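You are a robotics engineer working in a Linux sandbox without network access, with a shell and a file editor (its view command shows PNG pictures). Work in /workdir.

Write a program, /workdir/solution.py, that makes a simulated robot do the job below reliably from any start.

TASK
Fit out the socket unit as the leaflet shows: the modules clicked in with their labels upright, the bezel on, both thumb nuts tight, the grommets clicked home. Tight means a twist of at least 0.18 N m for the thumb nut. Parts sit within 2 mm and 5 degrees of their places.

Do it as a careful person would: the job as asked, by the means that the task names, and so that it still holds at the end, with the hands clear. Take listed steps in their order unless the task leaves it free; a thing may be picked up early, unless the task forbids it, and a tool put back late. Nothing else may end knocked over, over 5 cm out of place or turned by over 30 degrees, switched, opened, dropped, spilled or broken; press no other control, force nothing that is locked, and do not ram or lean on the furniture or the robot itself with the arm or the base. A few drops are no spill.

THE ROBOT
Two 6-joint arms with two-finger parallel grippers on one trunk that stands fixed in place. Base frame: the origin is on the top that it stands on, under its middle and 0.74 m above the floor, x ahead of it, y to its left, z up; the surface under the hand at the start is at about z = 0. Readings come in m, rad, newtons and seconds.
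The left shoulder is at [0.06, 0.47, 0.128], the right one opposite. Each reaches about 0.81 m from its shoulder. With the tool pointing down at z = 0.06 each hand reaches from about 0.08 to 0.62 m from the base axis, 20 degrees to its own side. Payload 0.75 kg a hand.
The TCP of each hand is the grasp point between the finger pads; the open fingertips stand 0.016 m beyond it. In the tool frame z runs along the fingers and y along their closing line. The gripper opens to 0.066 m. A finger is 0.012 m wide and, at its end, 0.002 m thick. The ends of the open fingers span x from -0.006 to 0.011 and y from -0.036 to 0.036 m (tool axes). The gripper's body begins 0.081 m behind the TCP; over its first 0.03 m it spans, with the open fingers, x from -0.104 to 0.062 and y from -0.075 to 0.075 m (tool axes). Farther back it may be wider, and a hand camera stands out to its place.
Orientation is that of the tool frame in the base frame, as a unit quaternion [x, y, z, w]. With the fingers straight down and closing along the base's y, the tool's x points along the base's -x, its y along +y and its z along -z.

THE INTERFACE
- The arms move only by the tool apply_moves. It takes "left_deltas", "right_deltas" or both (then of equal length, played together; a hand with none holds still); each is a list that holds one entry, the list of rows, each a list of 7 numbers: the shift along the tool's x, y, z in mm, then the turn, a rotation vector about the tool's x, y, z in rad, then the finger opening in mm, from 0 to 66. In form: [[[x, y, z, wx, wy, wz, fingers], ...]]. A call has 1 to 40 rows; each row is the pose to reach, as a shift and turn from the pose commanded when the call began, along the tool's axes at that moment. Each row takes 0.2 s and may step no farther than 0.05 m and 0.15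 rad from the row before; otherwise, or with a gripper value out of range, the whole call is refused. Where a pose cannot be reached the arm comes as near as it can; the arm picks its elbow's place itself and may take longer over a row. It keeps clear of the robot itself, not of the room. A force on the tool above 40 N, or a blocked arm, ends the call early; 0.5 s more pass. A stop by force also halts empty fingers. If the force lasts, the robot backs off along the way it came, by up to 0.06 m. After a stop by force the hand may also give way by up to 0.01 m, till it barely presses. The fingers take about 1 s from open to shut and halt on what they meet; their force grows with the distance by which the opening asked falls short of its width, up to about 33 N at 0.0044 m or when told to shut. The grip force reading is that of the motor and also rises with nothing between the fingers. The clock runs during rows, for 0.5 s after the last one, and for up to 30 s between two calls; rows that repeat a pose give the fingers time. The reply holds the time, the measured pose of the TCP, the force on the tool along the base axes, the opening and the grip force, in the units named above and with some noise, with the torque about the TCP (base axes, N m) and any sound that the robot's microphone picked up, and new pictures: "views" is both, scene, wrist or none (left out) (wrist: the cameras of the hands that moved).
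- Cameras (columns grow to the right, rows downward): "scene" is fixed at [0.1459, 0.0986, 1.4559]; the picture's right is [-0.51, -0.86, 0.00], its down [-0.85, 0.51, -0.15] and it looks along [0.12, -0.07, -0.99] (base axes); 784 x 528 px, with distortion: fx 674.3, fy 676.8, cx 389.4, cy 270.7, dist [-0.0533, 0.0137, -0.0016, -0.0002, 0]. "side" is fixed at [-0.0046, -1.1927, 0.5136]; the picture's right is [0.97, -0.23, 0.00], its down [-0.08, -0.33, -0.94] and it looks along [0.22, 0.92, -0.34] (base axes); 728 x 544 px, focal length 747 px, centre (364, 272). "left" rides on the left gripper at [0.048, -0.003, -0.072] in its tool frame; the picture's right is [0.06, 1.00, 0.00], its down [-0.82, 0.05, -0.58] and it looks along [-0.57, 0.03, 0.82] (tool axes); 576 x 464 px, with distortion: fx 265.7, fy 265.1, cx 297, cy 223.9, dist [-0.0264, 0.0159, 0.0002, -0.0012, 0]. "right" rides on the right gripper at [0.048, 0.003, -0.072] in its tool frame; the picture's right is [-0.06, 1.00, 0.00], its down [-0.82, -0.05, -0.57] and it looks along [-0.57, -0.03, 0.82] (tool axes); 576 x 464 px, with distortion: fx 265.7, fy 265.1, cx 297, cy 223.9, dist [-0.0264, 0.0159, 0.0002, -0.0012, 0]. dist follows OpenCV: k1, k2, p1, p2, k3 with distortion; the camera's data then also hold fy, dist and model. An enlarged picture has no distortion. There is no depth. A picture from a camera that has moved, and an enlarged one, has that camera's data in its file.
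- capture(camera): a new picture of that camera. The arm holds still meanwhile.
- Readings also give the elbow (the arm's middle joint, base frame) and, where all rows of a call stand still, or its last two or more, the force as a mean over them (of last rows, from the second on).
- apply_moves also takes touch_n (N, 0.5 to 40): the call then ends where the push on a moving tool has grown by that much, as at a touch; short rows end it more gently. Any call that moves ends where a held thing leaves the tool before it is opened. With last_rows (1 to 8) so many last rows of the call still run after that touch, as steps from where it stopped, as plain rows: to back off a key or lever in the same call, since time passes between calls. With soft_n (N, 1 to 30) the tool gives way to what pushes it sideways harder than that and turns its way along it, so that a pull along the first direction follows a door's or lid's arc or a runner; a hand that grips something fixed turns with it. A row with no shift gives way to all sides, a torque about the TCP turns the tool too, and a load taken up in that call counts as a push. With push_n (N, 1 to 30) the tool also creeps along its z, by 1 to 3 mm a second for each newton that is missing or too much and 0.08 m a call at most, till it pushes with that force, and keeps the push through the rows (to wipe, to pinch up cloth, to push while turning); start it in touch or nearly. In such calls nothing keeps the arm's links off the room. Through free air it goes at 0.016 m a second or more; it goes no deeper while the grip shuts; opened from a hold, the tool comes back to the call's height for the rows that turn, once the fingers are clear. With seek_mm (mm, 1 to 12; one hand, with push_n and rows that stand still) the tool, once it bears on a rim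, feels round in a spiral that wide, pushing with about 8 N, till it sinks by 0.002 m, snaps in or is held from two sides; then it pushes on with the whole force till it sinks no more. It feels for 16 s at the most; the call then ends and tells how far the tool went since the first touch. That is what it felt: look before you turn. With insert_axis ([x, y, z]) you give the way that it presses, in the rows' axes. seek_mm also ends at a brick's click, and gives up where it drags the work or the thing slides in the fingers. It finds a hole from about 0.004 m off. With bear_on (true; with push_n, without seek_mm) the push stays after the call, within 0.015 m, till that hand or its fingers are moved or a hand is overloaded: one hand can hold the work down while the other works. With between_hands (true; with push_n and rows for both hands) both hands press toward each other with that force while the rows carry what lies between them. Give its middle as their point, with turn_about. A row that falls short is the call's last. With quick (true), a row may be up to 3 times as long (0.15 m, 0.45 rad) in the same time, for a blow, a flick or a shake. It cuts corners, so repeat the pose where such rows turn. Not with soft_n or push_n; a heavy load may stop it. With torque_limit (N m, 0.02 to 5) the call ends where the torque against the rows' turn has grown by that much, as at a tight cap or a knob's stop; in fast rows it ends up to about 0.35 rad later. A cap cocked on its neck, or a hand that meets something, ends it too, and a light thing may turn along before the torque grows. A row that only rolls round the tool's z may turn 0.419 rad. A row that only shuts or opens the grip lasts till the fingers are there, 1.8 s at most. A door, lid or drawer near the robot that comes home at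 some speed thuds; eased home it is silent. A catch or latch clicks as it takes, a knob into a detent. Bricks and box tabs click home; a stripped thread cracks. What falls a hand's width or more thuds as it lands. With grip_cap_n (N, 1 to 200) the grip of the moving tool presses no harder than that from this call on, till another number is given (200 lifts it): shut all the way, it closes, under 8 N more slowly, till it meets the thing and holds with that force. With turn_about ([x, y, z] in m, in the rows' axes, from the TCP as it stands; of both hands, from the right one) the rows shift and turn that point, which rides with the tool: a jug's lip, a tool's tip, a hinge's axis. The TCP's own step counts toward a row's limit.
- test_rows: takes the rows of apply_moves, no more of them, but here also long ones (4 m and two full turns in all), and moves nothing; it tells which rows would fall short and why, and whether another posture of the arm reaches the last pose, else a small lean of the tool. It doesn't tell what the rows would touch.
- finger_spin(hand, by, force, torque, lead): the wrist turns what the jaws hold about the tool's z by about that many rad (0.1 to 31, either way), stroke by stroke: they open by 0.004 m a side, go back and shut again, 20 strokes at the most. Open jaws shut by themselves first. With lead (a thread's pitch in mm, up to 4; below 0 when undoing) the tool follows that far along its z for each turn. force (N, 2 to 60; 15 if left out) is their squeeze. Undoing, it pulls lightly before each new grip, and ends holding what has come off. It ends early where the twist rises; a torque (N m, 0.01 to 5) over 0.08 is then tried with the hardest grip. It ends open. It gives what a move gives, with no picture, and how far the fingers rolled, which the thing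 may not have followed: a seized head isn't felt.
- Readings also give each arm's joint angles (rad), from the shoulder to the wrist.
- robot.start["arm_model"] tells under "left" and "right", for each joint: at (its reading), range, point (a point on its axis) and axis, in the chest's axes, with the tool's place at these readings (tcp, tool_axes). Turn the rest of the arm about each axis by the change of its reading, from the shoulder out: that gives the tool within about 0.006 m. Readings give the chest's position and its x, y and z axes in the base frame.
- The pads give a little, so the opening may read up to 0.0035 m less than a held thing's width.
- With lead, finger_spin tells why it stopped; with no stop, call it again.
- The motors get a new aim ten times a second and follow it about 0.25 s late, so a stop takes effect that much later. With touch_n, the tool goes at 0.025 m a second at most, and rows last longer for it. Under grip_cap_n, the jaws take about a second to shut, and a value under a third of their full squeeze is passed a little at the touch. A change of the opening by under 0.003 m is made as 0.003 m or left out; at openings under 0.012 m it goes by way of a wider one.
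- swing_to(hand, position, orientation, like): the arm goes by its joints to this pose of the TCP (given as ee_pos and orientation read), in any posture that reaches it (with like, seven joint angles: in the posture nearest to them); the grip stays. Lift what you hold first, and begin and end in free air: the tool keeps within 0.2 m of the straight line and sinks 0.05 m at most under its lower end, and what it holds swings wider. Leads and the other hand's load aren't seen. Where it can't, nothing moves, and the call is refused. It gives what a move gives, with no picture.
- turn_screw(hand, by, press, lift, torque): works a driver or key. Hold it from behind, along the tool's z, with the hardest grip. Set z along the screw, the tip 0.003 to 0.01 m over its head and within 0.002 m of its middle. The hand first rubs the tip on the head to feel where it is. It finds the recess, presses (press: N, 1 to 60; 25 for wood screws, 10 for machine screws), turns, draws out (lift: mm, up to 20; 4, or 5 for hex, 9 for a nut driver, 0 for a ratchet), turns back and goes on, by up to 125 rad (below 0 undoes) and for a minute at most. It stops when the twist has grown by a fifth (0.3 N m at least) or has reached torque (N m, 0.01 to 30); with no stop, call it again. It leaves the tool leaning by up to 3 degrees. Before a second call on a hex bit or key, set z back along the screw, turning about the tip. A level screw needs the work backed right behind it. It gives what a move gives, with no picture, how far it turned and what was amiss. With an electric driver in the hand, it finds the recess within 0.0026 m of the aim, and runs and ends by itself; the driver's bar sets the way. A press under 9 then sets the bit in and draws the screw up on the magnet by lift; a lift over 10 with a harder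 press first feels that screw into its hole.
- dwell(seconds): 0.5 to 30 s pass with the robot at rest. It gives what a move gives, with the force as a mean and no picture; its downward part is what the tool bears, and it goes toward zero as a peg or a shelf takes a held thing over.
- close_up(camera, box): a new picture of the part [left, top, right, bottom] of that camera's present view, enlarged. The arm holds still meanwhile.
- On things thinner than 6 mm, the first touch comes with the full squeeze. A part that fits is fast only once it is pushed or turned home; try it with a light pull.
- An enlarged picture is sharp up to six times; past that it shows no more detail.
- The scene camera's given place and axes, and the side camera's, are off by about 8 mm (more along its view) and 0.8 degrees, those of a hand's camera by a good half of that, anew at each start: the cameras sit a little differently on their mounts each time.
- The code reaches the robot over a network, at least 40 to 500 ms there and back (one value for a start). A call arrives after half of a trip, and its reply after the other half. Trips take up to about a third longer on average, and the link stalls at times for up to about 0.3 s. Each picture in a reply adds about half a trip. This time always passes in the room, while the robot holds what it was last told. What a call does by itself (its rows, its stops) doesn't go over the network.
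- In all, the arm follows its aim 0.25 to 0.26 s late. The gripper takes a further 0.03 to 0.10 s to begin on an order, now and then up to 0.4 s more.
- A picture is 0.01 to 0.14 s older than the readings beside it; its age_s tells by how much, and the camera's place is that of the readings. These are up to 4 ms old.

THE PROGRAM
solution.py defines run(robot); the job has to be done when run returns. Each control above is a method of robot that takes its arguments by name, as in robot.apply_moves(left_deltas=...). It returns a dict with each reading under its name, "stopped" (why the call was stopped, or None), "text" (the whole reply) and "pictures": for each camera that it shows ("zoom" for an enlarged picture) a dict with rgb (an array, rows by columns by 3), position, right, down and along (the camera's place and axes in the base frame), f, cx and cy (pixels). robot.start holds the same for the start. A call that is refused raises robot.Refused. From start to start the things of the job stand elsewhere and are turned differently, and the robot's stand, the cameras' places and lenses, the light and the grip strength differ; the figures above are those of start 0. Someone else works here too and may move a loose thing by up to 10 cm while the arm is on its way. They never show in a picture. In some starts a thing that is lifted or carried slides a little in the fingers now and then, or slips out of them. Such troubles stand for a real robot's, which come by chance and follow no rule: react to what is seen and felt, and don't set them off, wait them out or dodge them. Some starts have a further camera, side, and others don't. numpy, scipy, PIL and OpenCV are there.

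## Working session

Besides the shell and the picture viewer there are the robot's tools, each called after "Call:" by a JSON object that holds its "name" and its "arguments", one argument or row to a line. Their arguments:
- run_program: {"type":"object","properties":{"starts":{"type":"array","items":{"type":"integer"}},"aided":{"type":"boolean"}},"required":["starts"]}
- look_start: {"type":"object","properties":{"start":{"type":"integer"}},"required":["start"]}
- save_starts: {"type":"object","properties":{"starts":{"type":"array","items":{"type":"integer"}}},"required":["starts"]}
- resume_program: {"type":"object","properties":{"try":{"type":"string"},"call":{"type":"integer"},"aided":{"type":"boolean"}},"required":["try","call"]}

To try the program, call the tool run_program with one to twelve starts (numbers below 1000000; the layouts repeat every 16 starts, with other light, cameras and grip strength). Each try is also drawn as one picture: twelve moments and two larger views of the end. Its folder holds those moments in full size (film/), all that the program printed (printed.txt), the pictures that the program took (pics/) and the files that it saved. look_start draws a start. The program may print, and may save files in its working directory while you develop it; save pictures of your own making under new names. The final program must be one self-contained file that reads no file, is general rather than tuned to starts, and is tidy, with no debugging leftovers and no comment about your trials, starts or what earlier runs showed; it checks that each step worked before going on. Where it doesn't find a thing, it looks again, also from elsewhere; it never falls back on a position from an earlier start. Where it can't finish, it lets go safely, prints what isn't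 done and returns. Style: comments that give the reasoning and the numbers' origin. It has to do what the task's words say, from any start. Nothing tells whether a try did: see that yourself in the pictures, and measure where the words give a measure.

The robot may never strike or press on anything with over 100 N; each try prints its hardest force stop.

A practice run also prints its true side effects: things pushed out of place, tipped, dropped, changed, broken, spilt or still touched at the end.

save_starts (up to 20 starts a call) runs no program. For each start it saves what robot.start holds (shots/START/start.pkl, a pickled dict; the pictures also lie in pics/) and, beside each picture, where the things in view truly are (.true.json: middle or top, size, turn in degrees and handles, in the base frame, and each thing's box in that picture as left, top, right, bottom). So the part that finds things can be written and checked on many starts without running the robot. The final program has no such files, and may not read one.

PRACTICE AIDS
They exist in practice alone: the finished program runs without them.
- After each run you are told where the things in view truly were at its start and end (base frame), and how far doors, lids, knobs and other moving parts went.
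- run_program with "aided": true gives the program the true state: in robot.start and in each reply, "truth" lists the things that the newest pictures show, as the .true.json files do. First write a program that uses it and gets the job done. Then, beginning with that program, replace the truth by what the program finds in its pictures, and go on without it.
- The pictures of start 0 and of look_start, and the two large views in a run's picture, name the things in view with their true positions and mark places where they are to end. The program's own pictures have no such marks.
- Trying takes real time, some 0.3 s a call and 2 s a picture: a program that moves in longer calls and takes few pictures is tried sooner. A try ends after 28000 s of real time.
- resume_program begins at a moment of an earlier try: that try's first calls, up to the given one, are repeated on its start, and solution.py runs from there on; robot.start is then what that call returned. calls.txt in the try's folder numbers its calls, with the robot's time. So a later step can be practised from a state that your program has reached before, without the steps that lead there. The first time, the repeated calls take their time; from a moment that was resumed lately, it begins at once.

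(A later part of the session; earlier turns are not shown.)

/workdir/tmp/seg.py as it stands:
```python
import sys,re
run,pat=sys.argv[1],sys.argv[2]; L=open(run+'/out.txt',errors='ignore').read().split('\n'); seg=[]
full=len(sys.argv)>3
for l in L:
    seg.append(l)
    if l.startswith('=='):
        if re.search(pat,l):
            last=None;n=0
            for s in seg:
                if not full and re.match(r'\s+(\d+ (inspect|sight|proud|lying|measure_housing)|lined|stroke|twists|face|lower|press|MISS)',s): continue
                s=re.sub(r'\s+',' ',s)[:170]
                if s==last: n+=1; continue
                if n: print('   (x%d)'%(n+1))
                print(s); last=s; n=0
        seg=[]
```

```bash
cd /workdir; python tmp/seg.py runs/042_start79 False full | head -150
```

```text
 149 measure blue network module 0.71 [ 1.97 -1.83 -1.91 0.08 -0.14 -0.01]
 150 lying blue network module 0.71 [ 1.98 -1.82 -1.91 0.07 -0.13 -0.02]
 grip 0.0439 0.0448
 151 inspect 0.82 [ 0.43 -0.13 0.56 0.08 -0.58 -0.51]
blue network module right 0 -48 0 [ 0.25 -0.2 0.04]
 152 inspect 0.84 [-0.25 0.09 0.03 0.1 0.39 0.02]
 set down [-0.71 0.84 -0.61 1.86 -4.26 2.11] [1.8 1.5 8.9]
 153 measure blue network module 0.76 [ 1.23 -0.39 -0.62 0.21 -0.23 0.14]
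 face blue network module 5.0735 3.992
 154 measure blue network module 0.67 [ 0.09 0.1 0.7 -0.15 0.06 0.14]
 155 lying blue network module 0.67 [ 0.09 0.09 0.71 -0.14 0.06 0.14]
 156 lying blue network module 0.48 [ -0.15 16.18 -6.73 0.48 123.23 130.09]
 157 askew blue network module 0.70 [ 0.07 -0.53 0.25 5.03 -0.59 0.08]
 face blue network module 3.8748 4.9758
 grip 0.0214 0.0223
 158 inspect 0.81 [ 0.37 1.1 -0.05 0.25 -0.01 -0.31]
blue network module right 90 0 0 None
 159 inspect 0.58 [-1.72 -0.86 3.02 0.49 1.06 0.35]
 160 measure_housing housing 0.67 [-0.81 -1.47 -0.32 0.05 -1.83 0.05]
 161 inspect 0.66 [ 1.92 0.8 -6.48 0.65 4.31 -0.09]
 162 sight 0.53 [ 0.04 0.15 -1.16 0.24 -0.55 0.02]
 163 inspect 0.71 [ 0.32 -0.07 -0.64 -0.02 -1.68 0.25]
 164 sight 0.54 [ 1.23 0.06 -0.46 0.47 1.23 -0.07]
 165 inspect 0.67 [ 0.19 -0.07 -0.76 -0.44 -1.86 0.1 ]
 166 sight 0.55 [-0.15 -0.05 0.1 0.18 0.16 0.06]
 lined 0.043 0.0012
 167 inspect 0.74 [-0.17 0.07 0.77 -0.26 2.15 -0.13]
 168 sight 0.57 [ 0.15 0.13 0.06 0.03 0.09 -0. ]
 169 inspect 0.69 [-0.02 0.02 0.04 -0.32 -0.05 -0.04]
 170 sight 0.57 [-0. -0.32 -0.1 0.02 -0.01 -0.01]
 lined 0.033 0.0004
 lower 0.022 [ 0.53 0.36 29.78 8.29 -1.71 1.08] [-0.9 -1.9 18.9]
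 seek [-7.54 -0.11 21.89] [ 0. 4.1 -0.7] 
 lower 0.011 [-6.08 0.17 18.19 8.62 -3.67 8.06] [ -3.2 -14.9 11.4]
 171 inspect 0.77 [ -1.62 -0. 2.46 -0.29 -18.59 -0.53]
 in 29.3681
Trying anew: the blue network module has caught on its way in.
blue network module right 90 0 0 None
 172 inspect 0.60 [-0.05 0.07 0.09 -0.26 0.82 0.06]
 173 measure_housing housing 0.70 [ 3.27 0.02 0.71 -0.66 -0.03 -0.03]
 174 inspect 0.74 [ 0. -0. -0.04 -0.25 -0.84 0.13]
 175 sight 0.70 [-0.1 0.05 -0.67 0.18 -0.19 0.05]
 lined 0.043 0.0012
 176 inspect 0.75 [ 0.05 0. 0.08 -0.29 0.3 -0.36]
 177 sight 0.72 [ 0.11 0.07 0.07 0.15 -0.02 -0.08]
 lined 0.033 0.0007
 lower 0.022 [-2.9 0.01 26.6 -3.96 8.35 -2.16] [ 0.3 4.9 13. ]
 lower 0.011 [-7.81 0.29 20.79 -0.63 10.37 8.11] [-3.3 -4.2 15.5]
 178 inspect 0.75 [ -0.19 0.06 -0.92 -0.13 -14.73 0.01]
 in 25.9139
 179 measure_housing housing 0.64 [-0.06 0.12 1.05 -0.64 0.8 0.16]
 180 proud 0.42 [ 0.43 -1.99 4.48 4.13 -0.45 -1.89]
 181 proud 0.48 [ 0.86 -1.36 -0.92 3.47 -0.1 -0.46]
 182 proud 0.34 [ 0.81 -0.2 -2.52 -2.14 3.29 -1.85]
 183 proud 0.33 [-0.9 -0.02 -1.56 -1.61 -3.39 -0.01]
 184 proud 0.42 [-1.2 1.48 -6.83 -1.58 -2.52 5.92]
 185 proud 0.25 [ 2.26 0.61 -6. 0.18 -0.29 0.41]
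 proud [ 0.42 4.48 0.48 4.58 0.34 8.48 0.33 14.94 0.42 15.17 0.25 21.5 ]
 lower 0.0016 [-0.12 1.08 13.7 22.11 -3.56 5.97] [-1.5 -6. 36.1]
 press right 13 [-0.21 0.66 13.51 15.09 0.57 -2.67] [-1.5 -7. 23.4] 
 press right 16 [-0.2 0.65 13.3 10.82 4.78 -5.6 ] [-0.8 -2.9 29. ] 
 press right 19 [-0.1 0.76 13.11 9.43 3.34 -5.62] [-1.1 -5.6 33.7] 
 press right 22 [-0.2 0.66 12.81 9.44 3.35 -5.59] [ 0.2 0.1 39.5] 
 186 measure_housing housing 0.63 [ 0.26 -0.11 0.06 0.02 0.39 0.19]
 187 proud 0.43 [ 0.32 -1.53 5.81 3.7 0.41 -1.53]
 188 proud 0.46 [ 0.26 -1.56 0.95 3.84 -0.42 -1.47]
 189 proud 0.41 [ 0.82 -1.22 -1.32 0.06 1.88 -2.73]
 190 proud 0.44 [-0.13 -0.87 -1.85 -2.79 1.07 0.29]
 191 proud 0.30 [-0.43 0.66 -7.68 -0.49 -1.07 2.78]
 192 proud 0.33 [ -0.73 1.08 -10.03 0.63 -2.43 0.67]
 proud [ 0.43 5.81 0.46 6.45 0.41 9.68 0.44 14.65 0.3 14.32 0.33 17.47]
 193 measure_housing housing 0.63 [ 0.32 0.24 -0.51 0.25 -0.29 -0.17]
 194 proud 0.40 [ 0.51 -2.19 5.86 4.47 0.22 -1.6 ]
 195 proud 0.45 [ 0.21 -2.06 2.53 1.49 -0.04 -1.45]
 196 proud 0.33 [ 0.26 -2.07 3.69 -2.03 2.16 -1.42]
 197 proud 0.34 [-0.21 -0.31 -0.8 0.74 -1.92 1.28]
 198 proud 0.36 [-0.66 1.05 -7.17 -1.58 -2.89 4.97]
 199 proud 0.29 [-0.56 1.17 -8.98 -1.44 -2.46 -0.82]
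 proud [ 0.4 5.86 0.45 8.03 0.33 14.69 0.34 15.7 0.36 14.83 0.29 18.52]
 lower 0.005 [ 0.07 1.27 14.37 8.74 -2.67 2.63] [ 0.2 -2.3 28. ]
 press right 13 [-0.24 1.07 14.26 10.17 -1.24 -0.14] [-0.3 -3.1 23.1] 
 press right 16 [-0.24 0.96 14.06 8.77 0.15 -2.98] [-0.2 -0.7 27.4] 
 press right 19 [-0.24 0.76 13.86 8.8 0.15 -5.78] [-0.9 -3.8 29. ] 
 press right 22 [-0.24 0.75 13.65 5.93 2.97 -5.84] [-0.6 -2.4 33. ] 
 200 measure_housing housing 0.64 [-0.1 -0.21 -0.07 -0.13 0.24 0.22]
 201 proud 0.41 [ 0.2 -1.84 6.14 5.56 -0.17 0.92]
 202 proud 0.43 [ 0.04 -1.52 2.61 2.16 0.29 -1.39]
 203 proud 0.40 [ 0.21 -1.7 -0.92 3.07 0.95 -2.92]
 204 proud 0.41 [-0.35 -1.05 0.11 -2.24 0.13 -0.45]
 205 proud 0.31 [-0.75 1.09 -6.63 -1.71 -0.92 3.71]
 206 proud 0.29 [ -0.41 1.83 -10.74 0.29 -1.41 -0.12]
 proud [ 0.41 6.14 0.43 8.11 0.4 10.08 0.41 16.61 0.31 15.37 0.29 16.76]
 207 measure_housing housing 0.63 [ 0.24 0.22 0.21 0.09 -0. 0.08]
 208 proud 0.42 [ 0.41 -1.53 5.03 5.58 0.03 -0.45]
 209 proud 0.45 [-0.01 -1.9 2.65 1.07 0.61 -1.76]
 210 proud 0.40 [ 0.65 -1.34 0.79 -1.74 2.97 -1.35]
 211 proud 0.33 [-0.33 -0.9 -0.63 -2.14 -0.32 0.4 ]
 212 proud 0.37 [-0.86 1.81 -7.75 -1.52 -3.08 5.68]
 213 proud 0.26 [ 1.2 -0.39 -1.57 0.08 0.94 1.46]
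 proud [ 0.42 5.03 0.45 8.15 0.4 11.79 0.33 15.87 0.37 14.25 0.26 25.93]
 lower 0.0051 [-1.15 0.15 13.79 17.76 -3.81 8.98] [-0.5 -1.1 21.9]
 press right 13 [-1.03 0.04 13.6 7.85 0.29 3.12] [-1. -4.6 20.1] stops so far: 1, the hardest at 40 N
 press right 16 [-1.03 -0.06 13.4 7.87 0.28 0.31] [ 0.8 6.3 27.9] stops so far: 1, the hardest at 40 N
 press right 19 [-1.03 -0.16 13.3 7.9 0.3 -1.1 ] [-0.2 -0.1 27.3] stops so far: 1, the hardest at 40 N
 press right 22 [-0.93 -0.26 13.1 7.89 0.31 -1.08] [ 0.9 3.7 32.1] stops so far: 1, the hardest at 40 N
 press right 25 [-0.83 -0.26 12.7 7.89 0.29 -2.45] [-0.1 1.7 34.3] stops so far: 1, the hardest at 40 N
 214 measure_housing housing 0.64 [-0.28 0.04 0.08 -0.08 0.06 -0.15]
 215 proud 0.47 [ 0.53 -1.97 6.94 5.41 0.16 -0.4 ]
 216 proud 0.41 [ 0.48 -2.1 1.95 4.7 0.27 -0.78]
 217 proud 0.42 [ 1.13 -1.47 0.92 -1.81 3.57 -1.13]
 218 proud 0.37 [ 0.04 -1.37 -0.2 -2.69 -0.92 -0.16]
 219 proud 0.32 [-0.36 1.19 -7.37 -1.36 -1.56 4.87]
 220 proud 0.31 [-0.15 1.24 -9.8 -1. -1.05 0.01]
 proud [ 0.47 6.94 0.41 7.45 0.42 11.92 0.37 16.3 0.32 14.63 0.31 17.7 ]
 221 measure_housing housing 0.63 [ 0.04 0.07 -0.06 0.11 -0.24 -0.04]
 222 proud 0.46 [ 0.55 -1.67 5.58 5.79 0.25 -0.02]
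 223 proud 0.38 [ 0.24 -2.23 2.74 3.05 -0.29 -1.67]
 224 proud 0.42 [ 0.86 -1.29 0.56 -2.23 1.47 -1.68]
 225 proud 0.35 [-0.12 -1.15 -0.47 -1.85 -0.14 0.31]
 226 proud 0.31 [-0.53 1.21 -7.48 -0.91 -1.72 4.4 ]
 227 proud 0.31 [-0.57 0.95 -8.84 0.63 -1.42 0.3 ]
 proud [ 0.46 5.58 0.38 8.24 0.42 11.56 0.35 16.03 0.31 14.52 0.31 18.66]
 lower 0.0026 [-0.4 0.89 13.56 15.79 -2.21 6.66] [-1.3 -6.7 34.8]
 press right 13 [-0.48 0.59 13.38 7.42 0.46 -7.65] [-2.1 -7.3 23.2] stops so far: 2, the hardest at 41 N
 press right 16 [-0.47 0.59 13.29 4.6 0.43 -7.71] [-1.9 -5.7 29.4] stops so far: 2, the hardest at 41 N
 press right 19 [-0.47 0.59 13.09 4.6 0.43 -7.69] [-0.5 -1.6 34.2] stops so far: 2, the hardest at 41 N
 228 measure_housing housing 0.62 [-0.02 0.15 -0.56 -0.02 -0.11 -0.17]
 229 proud 0.52 [ 0.46 -2.49 6.69 9.15 -0.57 0.03]
 230 proud 0.46 [ 0.29 -1.95 3.01 0.25 0.44 -1.41]
 231 proud 0.35 [ 0.68 -1.1 -0.46 0.84 2.31 -3.01]
 232 proud 0.38 [-0.07 -1.38 0.62 -2.82 0.44 0.02]
 233 proud 0.33 [-0.56 1.01 -6.34 -1.55 -1.96 3.98]
 234 proud 0.30 [-0.32 1.06 -9.01 -1. -1.1 0.03]
 proud [ 0.52 6.69 0.46 8.51 0.35 10.54 0.38 17.12 0.33 15.66 0.3 18.49]
 235 measure_housing housing 0.63 [ 0.19 -0.1 0.1 0.05 0.12 0.23]
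 236 proud 0.51 [ 0.03 -3.03 6.97 4.6 -0.33 -0.13]
 237 proud 0.47 [ 0.1 -2.02 1.78 0.92 0.32 -1.29]
 238 proud 0.39 [-0.16 -1.72 4.39 -1.45 0.64 -1.07]
 239 proud 0.34 [-0.76 -0.74 1.38 -0.01 -0.99 1.22]
 240 proud 0.42 [-1.2 0.97 -3.84 -1.19 -2.67 7.15]
 241 proud 0.25 [ 0.98 0.09 -3.31 0.81 -0.41 0.73]
 proud [ 0.51 6.97 0.47 7.28 0.39 15.39 0.34 17.88 0.42 18.16 0.25 24.19]
 lower 0.004 [ 0.33 0.47 15.02 12.4 -2.51 5.42] [ 0.1 -3.2 30.8]
 press right 13 [ 0.02 0.06 14.71 11.04 1.69 -5.88] [-1.1 -5.2 21.5] stops so far: 3, the hardest at 41 N
 press right 16 [ 0.24 -0.13 14.63 6.91 0.2 -13.05] [-0.8 -3.8 24.1] stops so far: 3, the hardest at 41 N
 press right 19 [ 0.24 -0.13 14.43 6.91 0.2 -13.03] [ 1.5 3.7 33.1] stops so far: 3, the hardest at 41 N
 242 measure_housing housing 0.62 [-0.19 -0.16 0.23 -0.12 -0.05 -0.09]
 243 proud 0.43 [ 0.4 -1.96 5.29 3.52 -1.09 0.98]
 244 proud 0.48 [ 0.13 -1.64 2.73 1. 0.5 -1.02]
 245 proud 0.37 [ 0.44 -1.33 -0.99 0.82 1.57 -3.69]
```

```bash
cd /workdir; python tmp/seg.py runs/042_start80 False full | head -100
```

```text
 167 measure yellow network module 0.80 [ 1.34 0.33 0.15 -0.11 -0.16 0.07]
 grip 0.0439 0.0448
 168 inspect 0.77 [ 0.95 -0.48 -0.1 -0.26 0.53 -0.53]
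yellow network module right 0 -48 1 [ 0.15 -0.2 0.04]
 169 inspect 0.80 [ 0.05 -0.14 -0.05 0.23 -0. -0.04]
 set down [ 0.54 -0.13 -0.88 1.54 -3.47 5.45] [-3.4 -0.1 11.7]
 170 measure yellow network module 0.75 [ 0.54 -0.49 0.33 -0. 0.06 0.16]
 face yellow network module 5.2717 3.8935
 171 measure yellow network module 0.75 [-0.05 -0.1 0.24 -0.01 0.02 0.08]
 face yellow network module 3.8721 5.2484
 grip 0.0212 0.0223
 172 inspect 0.82 [ 0.73 0.27 1.35 0.23 0.18 -0.61]
yellow network module right 90 0 1 None
 173 inspect 0.54 [-0.54 -0.2 1.78 -0.85 4.56 0.61]
 174 measure_housing housing 0.70 [-0.09 -0.33 -0.58 0.29 0.54 -0.13]
 175 inspect 0.67 [ 0.21 -0.15 0.06 0.1 0.06 -0.55]
 176 sight 0.56 [ 0.21 0.31 -0.22 0.04 -0.15 -0.04]
 lined 0.043 0.001
 177 inspect 0.65 [-0.11 0.01 0.19 -0.28 -0.56 -0.12]
 178 sight 0.54 [-0.16 -0.23 0.22 0.11 -0.16 0.13]
 lined 0.033 0.0005
 lower 0.022 [-0.53 1. 29.99 17.71 -5.34 -4.27] [-0.2 2.7 16.4]
 seek [-3.36 -4.38 24.97] [-1. 0.2 -0.7] 
 lower 0.0143 [-1.89 -1.59 25.3 5.04 9.01 0.73] [ -7.5 -22. 14.1]
 179 inspect 0.53 [ 0.02 0.05 -2.51 0.45 1.13 0.57]
 in 23.2387
 180 measure_housing housing 0.34 [ 5.5 -0.79 0.18 -0.78 0.31 -0.67]
Trying anew: the housing isn't where it was.
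 181 measure_housing housing 0.39 [-0.16 0.78 0.76 -0.62 -0.59 0.89]
Trying anew: the housing isn't where it was.
 182 measure_housing housing 0.44 [ 0.16 0.42 0.47 -0.2 0.17 -0.28]
Trying anew: the housing isn't where it was.
 183 measure_housing housing 0.39 [-0.28 0.6 0.78 -0.65 -0.63 0.97]
Trying anew: the housing isn't where it was.
 184 measure_housing housing 0.33 [-1.91 2.09 0.16 -1.59 -0.61 -0.03]
Trying anew: the housing isn't where it was.
 185 measure_housing housing 0.39 [-0.36 0.66 0.74 -0.68 -0.62 1.13]
Trying anew: the housing isn't where it was.
 186 measure_housing housing 0.35 [-1.17 1.05 0.13 -0.62 -1.1 2.87]
Trying anew: the housing isn't where it was.
 187 measure_housing housing 0.32 [ 3.16 -2.53 1.16 -0.68 -0.99 0.36]
Trying anew: the housing isn't where it was.
 188 measure_housing housing 0.44 [-0.01 0.3 0.79 -0.46 0.18 -0.21]
Trying anew: the housing isn't where it was.
 189 measure_housing housing 0.39 [-0.15 0.5 0.73 -0.61 -0.6 0.94]
Trying anew: the housing isn't where it was.
 190 measure_housing housing 0.41 [-0.34 0.65 0.32 -0.49 -0.15 0.31]
Trying anew: the housing isn't where it was.
 191 measure_housing housing 0.43 [-0.05 0.6 0.27 -0.45 -0.05 -0.2 ]
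Trying anew: the housing isn't where it was.
 192 measure_housing housing 0.43 [-0.12 0.28 0.42 -0.44 -0.13 -0.33]
Trying anew: the housing isn't where it was.
 193 measure_housing housing 0.39 [-0.11 0.72 0.54 -0.67 -0.46 1.01]
Trying anew: the housing isn't where it was.
 194 measure_housing housing 0.42 [-0.36 0.64 0.72 -0.53 -0.35 0.54]
Trying anew: the housing isn't where it was.
 195 measure_housing housing 0.42 [ 6.52 -5.11 0.57 -0.85 0.22 -0.57]
Trying anew: the housing isn't where it was.
== yellow network module False call 780 t=1668 wall=1363 cpu=285
```

```bash
cd /workdir; ls runs/042_start79 | head -30; ls runs/042_start79/pics | wc -l; cat exp/devkit.py; cat tmp/rv.py; cat tools_mont.py
```

```text
calls.txt
dbg001.jpg
dbg002.jpg
dbg003.jpg
dbg004.jpg
dbg005.jpg
dbg006.jpg
dbg007.jpg
dbg008.jpg
dbg009.jpg
dbg010.jpg
dbg011.jpg
dbg012.jpg
dbg013.jpg
dbg014.jpg
dbg015.jpg
dbg016.jpg
dbg017.jpg
dbg018.jpg
dbg019.jpg
dbg020.jpg
dbg021.jpg
dbg022.jpg
dbg023.jpg
dbg024.jpg
dbg025.jpg
dbg026.jpg
dbg027.jpg
dbg028.jpg
dbg029.jpg
402


# ================================================================ development only
import threading, os, sys, time, pickle
np.set_printoptions(precision=2, suppress=True, linewidth=200)
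def watchdog(sec):
    def f():
        threading.Event().wait(sec); print('WATCHDOG', flush=True); os._exit(3)
    threading.Thread(target=f, daemon=True).start()
class Spy:
    """Logs every call."""
    def __init__(s, robot):
        s._r = robot; s.first = s.start = robot.start; s.before = 0; s.Refused = robot.Refused; s.log = []; s.truth = {}; s.note(robot.start); s.t0=time.time(); s.spent={}
    def note(s, r):
        for t in r.get('truth') or []: s.truth.setdefault(t['name'], []); 
        names = {t['name'] for t in r.get('truth') or []}
        s.latest = r.get('truth') or getattr(s, 'latest', [])
    def __getattr__(s, name):
        f = getattr(s._r, name)
        def call(**k):
            t = time.time(); r = f(**k); s.note(r); dt=time.time()-t
            a=s.spent.setdefault(name,[0,0.]); a[0]+=1; a[1]+=dt
            s.log.append((name, k, {a: b for a, b in r.items() if a not in ('pictures',)}, dt)); return r
        return call
def brief(r):
    keep=[l for l in r['text'].split('\n') if not re.match(r'(left|right)[_ ]|chest|t:',l)]
    return ' / '.join(keep)[:600]
def truth_pose_errors(b, truth):
    out=[]
    for th in b.loose():
        if th.pose is None: out.append(th.name[:8]+':LOST'); continue
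        w=th.name.split(); key=w[1] if w[0] in('first','second','blue','yellow') else w[0]
        c=[t for t in truth if key in t['name'] and t['name']!='bezel rest']
        d=min((norm(np.array(t['centre'][:2])-th.middle()[:2]) for t in c),default=-1e-3)
        out.append('%.0f'%(d*1000))
    return ' '.join(out)
def keep(b,name='state.pkl'):
    d=dict(arms=[dict((k,v) for k,v in a.__dict__.items() if k in('offsets','mount','given_mount','learnt','aim','asked','gains','hold','adrift'))|dict(load=a.load and a.load.name,grasp=a.load and a.load.kind.grasps.index(a.grasp)) for a in b.arms],
           scene=(b.scene.fix,b.scene.gains),things=[dict((k,v) for k,v in t.__dict__.items() if k not in('kind','shape','tried')) for t in [b.housing]+b.parts],
           scenery=[([LEAFLET,CARTON,REST].index(t.kind),t.pose) for t in b.scenery],start=dict(b.robot.first),calls=len(b.robot.log)+b.robot.before)
    pickle.dump(d,open(name,'wb'))
def revive(robot,path,cls):
    d=pickle.load(open(path,'rb')); now=robot.start; robot.start=robot.first=d['start']; robot.before=d['calls']; b=cls(robot)
    for t,v in zip([b.housing]+b.parts,d['things']): t.__dict__.update(v)
    r=robot.dwell(seconds=.5) if hasattr(robot,'_r') else None
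    for a,v in zip(b.arms,d['arms']):
        a.__dict__.update(v); a.load=next((p for p in b.parts if p.name==v['load']),None)
        if a.load: a.grasp=a.load.kind.grasps[v.get('grasp') or 0]
        if r: a.read(r)
        if a.asked>1: a.asked*=MM
    b.scene.fix,b.scene.gains=d['scene']
    for k,p in d['scenery']: t=Thing('scenery',[LEAFLET,CARTON,REST][k]); t.pose=p; b.scenery.append(t)
    b.housing.shape=b.assembly()
    return b

DBG=dict(n=0,on=True,loud=False)
def snap(view,shape,T,label,others=(),size=320):
    DBG['n']+=1
    v=view.around(carry(T,shape.middle),norm(shape.corners-shape.middle).max()+.005,1e9); sc=size/max(v.rgb.shape)
    im=cv2.resize((255*(v.rgb[...,::-1]/255.)**.7).astype('u1'),None,fx=sc,fy=sc,interpolation=cv2.INTER_AREA if sc<1 else cv2.INTER_CUBIC)
    for u in v.project(carry(T,shape.points[v.shows(shape,T,shape.points,others)])): cv2.circle(im,tuple(np.round(((u+.5)*sc-.5)*8).astype(int).tolist()),7,(0,0,255),-1,cv2.LINE_AA,3)
    cv2.putText(im,'%d %s'%(DBG['n'],label),(2,14),0,.45,(255,255,255)); cv2.imwrite('dbg%03d.jpg'%DBG['n'],im)
_refine,_fit_near=refine,fit_near
def refine(views,shape,T,doubt,expected=None,others=(),*a,**k):
    fit=_refine(views,shape,T,doubt,expected,others,*a,**k); who=sys._getframe(1).f_code.co_name
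    if who not in('fit_near','sight_housing','survey','track','<genexpr>','<listcomp>') and DBG['on']:
        snap(views[0],shape,fit.pose,'%s %.2f'%(who,fit.support),others)
        if DBG['loud']: print('   ',DBG['n'],who,'%.2f'%fit.support,gap(T,fit.pose)*np.r_[[1000]*3,[57.3]*3])
    return fit
_track=track
def track(view,shape,T,doubt,others=(),starts=()):
    fit=_track(view,shape,T,doubt,others,starts); who=sys._getframe(1).f_code.co_name
    if DBG['on']: snap(view,shape,fit.pose,'%s %.2f'%(who,fit.support),others)
    if DBG['loud']: print('   ',DBG['n'],who,'%.2f'%fit.support,gap(T,fit.pose)*np.r_[[1000]*3,[57.3]*3])
    return fit
def fit_near(view,thing,poses,radius,others,*a):
    r=_fit_near(view,thing,poses,radius,others,*a); who=sys._getframe(1).f_code.co_name
    if who=='fit_lying': who='lying' if not a else 'askew'
    if who not in('undisturbed','<genexpr>','spot','lying') or (who=='undisturbed' and r[0]<SURE) or (who=='lying' and r[0]>.45):
        snap(view,thing.shape,r[1],'%s %.2f'%(who,r[0]),others)
        if DBG['loud']: print('   ',DBG['n'],who,thing.name,'%.2f'%r[0],gap(thing.pose,r[1])*np.r_[[1000]*3,[57.3]*3] if thing.pose is not None else carry(r[1],thing.shape.middle)*1000)
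    return r
def sound(r):
    return ' '.join(l for l in r['text'].split('\n') if not re.match(r'(left|right)[_ ]|chest|t:|truth|picture',l))[:300]

_out=[]
def P(*a):
    if not _out: _out.append(open('out.txt','w'))
    print(*[round(x,4) if isinstance(x,float) else x for x in a],file=_out[0],flush=True)
def print(*a,_p=print,**k):
    if 'file' in k or not DBG.get('quiet'): return _p(*a,**k)
    P(*a)
exec(open('dev.py').read()); exec(open('exp/devkit.py').read().split('DBG=dict')[0])
class Dummy: pass
def load(path): 
    r=Dummy(); r.start=None; return revive(r,path,Fitter)
def picture(run,n):
    f=glob.glob('%s/pics/%03d_*.png'%(run,n))[0]; d=json.load(open(f[:-4]+'.json')); d['rgb']=cv2.imread(f)[...,::-1].copy(); return d
import sys, numpy as np, cv2
def mont(paths, cols, out, scale=1.0):
    ims=[cv2.imread(p) if isinstance(p,str) else p for p in paths]
    ims=[cv2.resize(i,None,fx=scale,fy=scale,interpolation=cv2.INTER_AREA if scale<1 else cv2.INTER_CUBIC) for i in ims]
    h=max(i.shape[0] for i in ims); w=max(i.shape[1] for i in ims)
    rows=(len(ims)+cols-1)//cols
    M=np.zeros((rows*h,cols*w,3),np.uint8)
    for k,i in enumerate(ims):
        M[(k//cols)*h:(k//cols)*h+i.shape[0],(k%cols)*w:(k%cols)*w+i.shape[1]]=i
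    cv2.imwrite(out,M)
if __name__=='__main__':
    mont(sys.argv[4:],int(sys.argv[2]),sys.argv[1],float(sys.argv[3]))
```

```bash
cd /workdir; cat src/b_see.py
```

```text
# ---------------------------------------------------------------- pictures

class View:
    """One picture, with the best known pose of its camera and the solids that block its sight."""

    def __init__(self, picture, camera_pose=None, blockers=(), gains=1.0):
        self.rgb = np.clip(picture["rgb"] * np.float32(gains), 0, 255).astype(np.uint8)
        self.focal = np.array([picture["f"], picture.get("fy", picture["f"])], float)
        self.centre = np.array([picture["cx"], picture["cy"]], float) - 0.5     # to pixel middles
        self.lens = np.array(picture.get("dist", np.zeros(5)), float)
        self.pose = given_pose(picture) if camera_pose is None else camera_pose
        self.blockers = list(blockers)

    def project(self, points):
        c = carry(inv(self.pose), points)
        depth = np.maximum(c[..., 2], 1e-3)
        x, y = c[..., 0] / depth, c[..., 1] / depth
        r2 = np.minimum(x * x + y * y, 3.0)
        k1, k2, p1, p2 = self.lens[:4]
        radial = 1 + r2 * (k1 + k2 * r2)
        bent = np.stack([x * radial + 2 * p1 * x * y + p2 * (r2 + 2 * x * x),
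                         y * radial + p1 * (r2 + 2 * y * y) + 2 * p2 * x * y], axis=-1)
        return bent * self.focal + self.centre

    def depth(self, points):
        return (points - self.pose[:3, 3]) @ self.pose[:3, 2]

    def scale(self, point):
        """Pixels a metre at that point."""
        return self.focal[0] / max(self.depth(point), 0.02)

    def margin(self, points):
        """How many pixels inside the picture points lie."""
        uv = self.project(points)
        inside = np.minimum(uv, np.array(self.rgb.shape[1::-1]) - 1 - uv).min(axis=-1)
        return np.where(self.depth(points) > 0.02, inside, -1e3)

    def clear(self, points, solids, slack):
        """Which points no solid hides; the solids count as smaller by slack."""
        seen = np.ones(len(points), bool)
        rays = self.pose[:3, 3] - points
        for planes in solids:
            start = points @ planes[:, :3].T + planes[:, 3] + slack
            rate = rays @ planes[:, :3].T
            cross = -start / np.where(np.abs(rate) < 1e-12, 1e-12, rate)
            enter = np.where(rate < -1e-12, cross, 0).max(axis=1)
            leave = np.where(rate > -1e-12, cross, 1).min(axis=1)
            seen &= enter >= leave
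        return seen

    def hides(self, planes, point, radius):
        """Whether a solid may hide anything within a radius of a point."""
        return not self.clear(point[None], [planes], -radius)[0]

    def faces(self, shape, T, points):
        """Which points of a shape at pose T aren't hidden by the shape itself."""
        return self.clear(carry(T, points), placed(T, shape.solids), 0.15 * MM)

    def open_to(self, points, others=()):
        """Which points lie in the picture, and behind nothing else."""
        return (self.margin(points) > 3) & self.clear(points, [*self.blockers, *others], -0.7 * MM)

    def shows(self, shape, T, points, others=()):
        return self.faces(shape, T, points) & self.open_to(carry(T, points), others)

    def around(self, point, radius, scale):
        """The part within a radius of a point, shrunk to at most that many pixels a metre."""
        size = np.array(self.rgb.shape[1::-1])
        middle, reach = self.project(point), 1.25 * radius * self.scale(point) + 6
        low = np.clip(np.floor(middle - reach), 0, size - 16).astype(int)
        high = np.clip(np.ceil(middle + reach), low + 16, size).astype(int)
        new = np.maximum(np.round((high - low) * min(1.0, scale / self.scale(point))), 8).astype(int)
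        part = copy.copy(self)
        part.rgb = cv2.resize(self.rgb[low[1]:high[1], low[0]:high[0]], tuple(map(int, new)),
                              interpolation=cv2.INTER_AREA)
        factor = new / (high - low)
        part.focal, part.centre = self.focal * factor, (self.centre - low + 0.5) * factor - 0.5
        return part

    def tones(self):
        """Logarithmic brightness, so that an edge is as strong in shade as in light."""
        return np.log(self.rgb.astype(np.float32) + 20)

    def trace(self, T, points, stretches):
        """Edge points in the picture: place, unit normal and half of the stretch that each stands for."""
        uv = self.project(carry(T, points))
        half = self.project(carry(T, points + stretches / 2)) - uv
        along = half / (norm(half)[:, None] + 1e-9)
        return uv, along[:, ::-1] * (-1, 1), half


def given_pose(picture):
    axes = np.array([picture["right"], picture["down"], picture["along"]], float).T
    T = shift(np.array(picture["position"], float))
    T[:3, :3] = Rotation.from_matrix(axes).as_matrix()
    return T


def sample(image, uv):
    flat = uv.reshape(len(uv), -1, 2).astype(np.float32)
    values = cv2.remap(image, flat, None, cv2.INTER_LINEAR, borderMode=cv2.BORDER_REPLICATE)
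    return values.reshape(*uv.shape[:-1], -1)


def edge_candidates(tones, uv, normal, half, reach):
    """The four strongest edges across each edge point: offsets (px) and strengths (0 to 1)."""
    across = np.arange(-np.ceil(reach) - 2, np.ceil(reach) + 2.1, 0.5)
    along = half * np.maximum(1, 2.5 / (norm(half) + 1e-9))[:, None]
    grid = (uv[:, None, None] + np.linspace(-1, 1, 9)[:, None, None] * along[:, None, None]
            + across[:, None] * normal[:, None, None])
    profile = sample(tones, grid).mean(axis=1)
    slope = norm(profile[:, 4:] - profile[:, :-4])
    slope = (slope[:, :-2] + 2 * slope[:, 1:-1] + slope[:, 2:]) / 4
    before, here, after = slope[:, :-2], slope[:, 1:-1], slope[:, 2:]
    offset = across[4:-4] + 0.25 * (before - after) / np.minimum(before - 2 * here + after, -1e-9)
    # Most of a profile crosses no edge, so its lower slopes tell the picture's grain.
    grain = 0.015 + 1.5 * np.percentile(slope, 25)
    strength = np.where((here > before) & (here >= after), np.maximum(here - grain, 0), 0)
    best = np.argsort(-strength, axis=1)[:, :4]
    strength = np.take_along_axis(strength, best, axis=1)
    return np.take_along_axis(offset, best, axis=1), strength / (strength + 0.12)


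class Fit:
    """A fitted pose, how many edge points it shows, the share of them that was found, and what they tell."""

    def __init__(self, pose, count=0, support=0.0, information=None):
        self.pose, self.count, self.support, self.information = pose, count, support, information


def refine(views, shape, T, doubt, expected=None, others=(), widths=(1.2 * MM, 0.6 * MM, 0.3 * MM, 0.2 * MM)):
    """Lay the shape's edges on those of the pictures, from a pose that is about right.

    Each edge point weighs the picture's edges near it, within widths that narrow from round to
    round. doubt (a 6 x 6 covariance, as in gap) tells how far the pose may leave the expected one.
    """
    expected = T if expected is None else expected
    stiffness = np.linalg.inv(doubt)
    tones = [view.tones() for view in views]
    for width in widths:
        found = []
        for view, image in zip(views, tones):
            seen = view.shows(shape, T, shape.points, others)
            if seen.sum() < 8:
                continue
            points = shape.points[seen]
            uv, normal, half = view.trace(T, points, shape.stretches[seen])
            scale = view.scale(carry(T, shape.middle))
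            sigma = max(width * scale, 0.65)
            # Bevels and blur bias whole edges alike, so many points tell little more than 30.
            error = np.hypot(0.25, 0.12 * MM * scale) * np.sqrt(max(1, len(points) / 30))
            found.append((view, points, uv, normal, sigma, error,
                          *edge_candidates(image, uv, normal, half, 3 * sigma)))
        if not found:
            return Fit(T)
        for _ in range(3):
            information, pull, shares = np.zeros((6, 6)), np.zeros(6), []
            for view, points, uv, normal, sigma, error, offset, strength in found:
                world = carry(T, points)
                now = view.project(world)
                slope = np.stack([((view.project(world + 1e-5 * axis) - now) * normal).sum(axis=1) / 1e-5
                                  for axis in (X, Y, Z)], axis=1)
                J = np.c_[slope, np.cross(world - T[:3, 3], slope)] / error
                miss = offset - ((now - uv) * normal).sum(axis=1)[:, None]
                weight = strength * np.exp(-0.5 * (miss / sigma) ** 2)
                weight /= weight.sum(axis=1, keepdims=True) + 0.15
                shares.append(weight.sum(axis=1))
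                information += J.T @ (J * shares[-1][:, None])
                pull += J.T @ (weight * miss).sum(axis=1) / error
            T = nudge(T, np.linalg.solve(information + stiffness, pull + stiffness @ gap(T, expected)))
    shares = np.concatenate(shares)
    return Fit(T, len(shares), shares.mean(), information)


def track(view, shape, T, doubt, others=(), starts=()):
    """Fit a shape that has probably stayed at T; starts are other poses from which to try.

    A wide search can be led astray by edges behind the thing, or to a tilt at which the thing
    hides its own faint edges. So it has to explain clearly more, and more yet for each degree.
    """
    def merit(fit):
        return (fit.support - 0.15) * fit.count * (1 - 0.012 * norm(gap(T, fit.pose)[3:]) / DEG)

    close = refine([view], shape, T, doubt, None, others, np.array([0.5, 0.3, 0.2, 0.2]) * MM)
    wide = max((refine([view], shape, start, doubt, start, others, np.geomspace(2, 0.2, 5) * MM)
                for start in [T, *(starts if close.support < 0.6 else ())]), key=merit)
    return wide if merit(wide) > 1.07 * merit(close) else close


def doubt(shifts, turns, frame=np.eye(4)):
    """A covariance from standard deviations in mm and degrees, along the axes of a frame."""
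    axes = np.kron(np.eye(2), frame[:3, :3])
    return axes @ np.diag(np.r_[np.multiply(shifts, MM), np.multiply(turns, DEG)] ** 2) @ axes.T


def edge_maps(view):
    """For eight directions, how clearly each pixel lies on or beside an edge that faces that way."""
    tones = cv2.GaussianBlur(view.tones(), (0, 0), 0.8)
    gx, gy = (cv2.Sobel(tones, cv2.CV_32F, *d) / 8 for d in ((1, 0), (0, 1)))
    xx, xy, yy = (cv2.blur((a * b).sum(axis=2), (3, 3)) for a, b in ((gx, gx), (gx, gy), (gy, gy)))
    maps = []
    for angle in np.arange(8) * np.pi / 8:
        c, s = np.float32(np.cos(angle)), np.float32(np.sin(angle))
        across = np.maximum(c * c * xx + 2 * c * s * xy + s * s * yy, 0)
        strength = np.maximum(np.sqrt(across) - 1.5 * np.sqrt(np.maximum(xx + yy - across, 0)), 0)
        maps.append(strength / (strength + 0.04))
    return maps


# Colours as log(red / green) and log(blue / green), measured on the parts; light hardly changes them.
HUES = {"green": (-0.58, -0.45), "orange": (0.47, -0.70), "purple": (0.26, 0.47), "blue": (-0.38, 0.44),
        "yellow": (0.14, -1.15), "pink": (0.40, 0.10), "red": (1.12, -0.15), "brass": (0.21, -0.92),
        "card": (0.25, -0.45), "wood": (0.22, -0.38)}
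WOOD = np.array([96, 74, 46.5])     # the table's red, green and blue in a usual picture


def colour_map(rgb, name):
    """How well each pixel has one of the HUES, or is any "grey", "dark", "light" or "glossy" dark (0 to 1)."""
    tones = np.log(rgb.astype(np.float32) + 12)
    a, b = tones[..., 0] - tones[..., 1], tones[..., 2] - tones[..., 1]

    def like(hue, strength, spread):
        x, y = HUES[hue]
        along, across = (a * x + b * y) / (x * x + y * y), (a * y - b * x) / math.hypot(x, y)
        return np.exp(-0.5 * (((along - strength) / 0.22) ** 2 + (across / spread) ** 2))

    if name in HUES:
        # Glare washes out about half of a colour; a washed-out plastic mustn't be mixed up with the table.
        washed = 0.6 * like(name, 0.6, 0.16) * (1 if name in ("wood", "card") else 1 - like("wood", 1, 0.2))
        return np.maximum(like(name, 1, 0.12), washed)
    grey = np.exp(-0.5 * (a * a + (b + 0.02) ** 2) / 0.14 ** 2)
    # The mean tone is about 4.0 on a module's body, 4.35 on the housing and 4.9 on the bezel.
    dark = (4.6 - tones.mean(axis=-1)) / 0.35
    side = {"grey": 1, "dark": dark, "glossy": np.maximum(dark, 0.4), "light": 0.7 - dark}
    return grey * np.clip(side[name], 0, 1)


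def search(view, shape, poses, radius, others=(), scale=1200.0, alone=False):
    """Try each pose at every shift within a radius; gives (score, pose) for each, the best first.

    The score (0 to 1) is the geometric mean of the shares of edges met, of faces that have their
    colours and, for a thing alone on the table, of bare wood round it. What is hidden counts as 0.3.
    """
    middle = carry(poses[0], shape.middle)
    part = view.around(middle, radius + norm(shape.corners - shape.middle).max() * 1.3, scale)
    reach = int(np.ceil(radius * part.scale(middle)))
    rim_width = 2 + 2 * MM * part.scale(middle)
    maps = dict(enumerate(edge_maps(part)))
    maps.update({name: colour_map(cv2.blur(part.rgb, (3, 3)), name) for name in {"wood", *dict(shape.paint)}})
    side = 2 * reach + 1
    windows = {key: np.lib.stride_tricks.sliding_window_view(np.pad(image, reach, constant_values=0.1),
                                                             (side, side))
               for key, image in maps.items()}

    def total(key, uv):
        column, row = np.clip(np.round(uv).astype(int), 0, np.array(part.rgb.shape[1::-1]) - 1).T
        return windows[key][row, column].sum(axis=0)

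    results = []
    for T in poses:
        facing = part.faces(shape, T, shape.points)
        seen = facing & part.open_to(carry(T, shape.points), others)
        if seen.sum() < 12:
            continue
        uv, normal, _ = part.trace(T, shape.points[seen], shape.stretches[seen])
        way = np.round(np.arctan2(normal[:, 1], normal[:, 0]) / (np.pi / 8)).astype(int) % 8
        terms = [(1, sum(total(k, uv[way == k]) for k in range(8)) / len(uv))]
        for name, points in shape.paint:
            points = points[part.shows(shape, T, points, others)]
            if len(points):
                terms.append((min(1, len(points) / 12), total(name, part.project(carry(T, points))) / len(points)))
        if alone:
            terms.append((1, total("wood", halo(part.project(carry(T, shape.corners)), rim_width)) / 32))
        score = np.exp(sum(w * np.log(share + 0.01) for w, share in terms) / sum(w for w, _ in terms))
        score = 0.3 + (score - 0.3) * min(seen.sum() / min(facing.sum(), 130), 1)
        row, column = np.unravel_index(score.argmax(), score.shape)
        # The shift in the picture is taken as a shift across the table.
        spot = carry(T, shape.middle)
        here = part.project(spot)
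        slope = np.stack([part.project(spot + MM * axis) - here for axis in (X, Y)], axis=1) / MM
        step = np.linalg.solve(slope.T @ slope + 1e3 * np.eye(2), slope.T @ (column - reach, row - reach))
        results.append((float(score[row, column]), shift(*step, 0) @ T))
    return sorted(results, key=lambda result: -result[0])


def rating(view, shape, fit, others=(), scale=1200.0, alone=False):
    """How sure a fit is (0 to 1): the colours tell what it is, the edges whether it lies exactly so."""
    found = search(view, shape, [fit.pose], 0.0, others, scale, alone)
    return np.sqrt(fit.support * found[0][0]) if found else 0.0


def hue_share(view, shape, T, others):
    """The share of a shape's first coloured faces that is seen to have that colour."""
    name, points = shape.paint[0]
    points = carry(T, points[view.shows(shape, T, points, others)])
    return colour_map(sample(view.rgb, view.project(points)), name).mean() if len(points) else 0.0


def halo(uv, width):
    """32 points that lie that far outside the outline of some points in a picture."""
    ring = cv2.convexHull(uv.astype(np.float32))[:, 0].astype(float)
    sides = np.roll(ring, -1, axis=0) - ring
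    lengths = norm(sides) + 1e-9
    way = (np.arange(32) + 0.5) / 32 * lengths.sum()
    k = np.searchsorted(np.cumsum(lengths), way)
    along = sides[k] / lengths[k, None]
    return ring[k] + along * (way - np.cumsum(lengths)[k] + lengths[k])[:, None] + width * along[:, ::-1] * (1, -1)


class Camera:
    """The scene camera. Its given pose is off by some 8 mm and 0.8 degrees, which `fix` makes good."""

    def __init__(self, robot, name):
        self.robot, self.name = robot, name
        self.first = robot.start["pictures"][name]
        self.fix = np.eye(4)
        # Each camera has its own cast and brightness; the table's wood, which all see at first, evens them out.
        pixels = self.first["rgb"].reshape(-1, 3).astype(float)
        wood = pixels[(pixels[:, 0] > 1.2 * pixels[:, 2]) & (pixels[:, 1] > 25)]
        self.gains = np.clip(WOOD / np.median(wood, axis=0), 0.6, 1.5) if len(wood) > 1000 else 1.0

    def frame(self):
        """What the whole picture would take in now."""
        return View(self.first, self.fix @ given_pose(self.first))

    def view(self, picture):
        return View(picture, self.fix @ given_pose(picture), gains=self.gains)

    def look(self, points=None):
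        """A new picture: the whole one, or the enlarged part that holds these points."""
        if points is None:
            return self.view(self.robot.capture(camera=self.name)["pictures"][self.name])
        size = np.array(self.first["rgb"].shape[1::-1])
        uv = np.clip(self.frame().project(points), 0, size)
        low, high = uv.min(axis=0), uv.max(axis=0)
        half = size / 2 * np.clip(((high - low) / size).max(), 1 / 6, 1)
        middle = np.clip((low + high) / 2, half, size - half)
        box = [int(round(v)) for v in (*(middle - half), *(middle + half))]
        return self.view(self.robot.close_up(camera=self.name, box=box)["pictures"]["zoom"])


def cube(middle, reach):
    return middle + reach * np.array(list(itertools.product((-1, 1), repeat=3)))
```

```bash
cd /workdir; python tools_mont.py tmp/m.png 5 1.0 runs/042_start79/dbg{159,160,161,162,164,166,168,170,171,173,175,177,178,179,181}.jpg; python tools_mont.py tmp/m2.png 5 1.0 runs/042_start80/dbg{173,174,175,176,177,178,179,180,181,182}.jpg; grep -n "measure_housing\| sight" runs/042_start79/out.txt | head -50
```

```text
33:    29 measure_housing housing 0.71 [ 0.37  0.74  1.37 -0.04 -0.32  0.19]
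35:    31 sight 0.65 [ 0.39  0.4  -0.56 -0.09 -0.07  0.24]
38:    33 sight 0.53 [ 0.29  0.19  0.3   0.08 -0.11  0.12]
44:    35 measure_housing housing 0.74 [-0.72 -0.31  1.26  0.75  0.22 -0.46]
65:    45 measure_housing housing 0.71 [ 0.07 -0.57 -2.01 -0.95  0.59 -0.09]
67:    47 sight 0.64 [-0.22  0.5   0.06  0.13 -0.15 -0.21]
70:    49 sight 0.59 [ 0.03 -0.22 -0.09 -0.03  0.08  0.11]
76:    51 measure_housing housing 0.74 [ 0.04  0.16  1.06  0.05  0.07 -0.03]
96:    61 measure_housing housing 0.74 [-0.47 -1.06 -1.27  0.1  -0.49  0.04]
98:    63 sight 0.69 [ 0.03 -0.22  0.08 -0.08  0.22 -0.04]
101:    65 sight 0.71 [ 0.07 -0.22 -0.08 -0.01  0.09 -0.03]
103:    67 sight 0.71 [-0.25 -0.01  0.24  0.04  0.13  0.13]
109:    69 measure_housing housing 0.67 [ 0.93 -0.95 -0.68  0.24 -0.2   0.13]
141:    87 measure_housing housing 0.76 [-1.11 -0.66 -0.3  -0.1  -0.56 -0.01]
143:    89 sight 0.57 [ 0.26  0.58 -0.51  0.01 -0.28 -0.09]
145:    91 sight 0.55 [-0.01 -0.31  0.37 -0.3  -0.09  0.09]
147:    93 sight 0.59 [-0.1  -0.04 -0.39  0.14  0.03  0.01]
150:    95 sight 0.58 [ 0.02  0.01 -0.15  0.07  0.13 -0.01]
156:    97 measure_housing housing 0.70 [ 0.53  1.69  2.06  0.27  1.53 -0.08]
190:    114 measure_housing housing 0.74 [-0.51 -1.71 -0.89 -0.34 -1.29 -0.12]
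192:    116 sight 0.55 [-0.03  0.04 -1.1   0.11 -0.18  0.03]
195:    118 sight 0.59 [ 0.1  -0.1   0.11 -0.01  0.04 -0.03]
197:    120 sight 0.58 [ 0.12  0.03 -0.24  0.01  0.02  0.07]
204:    122 measure_housing housing 0.67 [ 1.44  2.09  1.99 -0.99  0.73 -0.11]
233:    136 measure_housing housing 0.71 [-1.14 -0.78  0.33  0.54 -1.21  0.15]
235:    138 sight 0.62 [ 0.5   0.83 -1.43  0.22  0.45 -0.26]
238:    140 sight 0.61 [ 0.16 -0.13  0.09  0.08  0.06  0.15]
244:    142 measure_housing housing 0.71 [ 0.35 -0.11  1.16 -0.24  0.92  0.05]
276:    160 measure_housing housing 0.67 [-0.81 -1.47 -0.32  0.05 -1.83  0.05]
278:    162 sight 0.53 [ 0.04  0.15 -1.16  0.24 -0.55  0.02]
280:    164 sight 0.54 [ 1.23  0.06 -0.46  0.47  1.23 -0.07]
282:    166 sight 0.55 [-0.15 -0.05  0.1   0.18  0.16  0.06]
285:    168 sight 0.57 [ 0.15  0.13  0.06  0.03  0.09 -0.  ]
287:    170 sight 0.57 [-0.   -0.32 -0.1   0.02 -0.01 -0.01]
297:    173 measure_housing housing 0.70 [ 3.27  0.02  0.71 -0.66 -0.03 -0.03]
299:    175 sight 0.70 [-0.1   0.05 -0.67  0.18 -0.19  0.05]
302:    177 sight 0.72 [ 0.11  0.07  0.07  0.15 -0.02 -0.08]
308:    179 measure_housing housing 0.64 [-0.06  0.12  1.05 -0.64  0.8   0.16]
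321:    186 measure_housing housing 0.63 [ 0.26 -0.11  0.06  0.02  0.39  0.19]
329:    193 measure_housing housing 0.63 [ 0.32  0.24 -0.51  0.25 -0.29 -0.17]
342:    200 measure_housing housing 0.64 [-0.1  -0.21 -0.07 -0.13  0.24  0.22]
350:    207 measure_housing housing 0.63 [ 0.24  0.22  0.21  0.09 -0.    0.08]
364:    214 measure_housing housing 0.64 [-0.28  0.04  0.08 -0.08  0.06 -0.15]
372:    221 measure_housing housing 0.63 [ 0.04  0.07 -0.06  0.11 -0.24 -0.04]
384:    228 measure_housing housing 0.62 [-0.02  0.15 -0.56 -0.02 -0.11 -0.17]
392:    235 measure_housing housing 0.63 [ 0.19 -0.1   0.1   0.05  0.12  0.23]
404:    242 measure_housing housing 0.62 [-0.19 -0.16  0.23 -0.12 -0.05 -0.09]
412:    249 measure_housing housing 0.63 [-0.13 -0.02  0.38 -0.04  0.29  0.07]
424:    256 measure_housing housing 0.63 [ 0.09 -0.26 -0.17  0.07 -0.18 -0.16]
432:    263 measure_housing housing 0.63 [ 0.11  0.22  0.18 -0.06  0.1   0.08]
```

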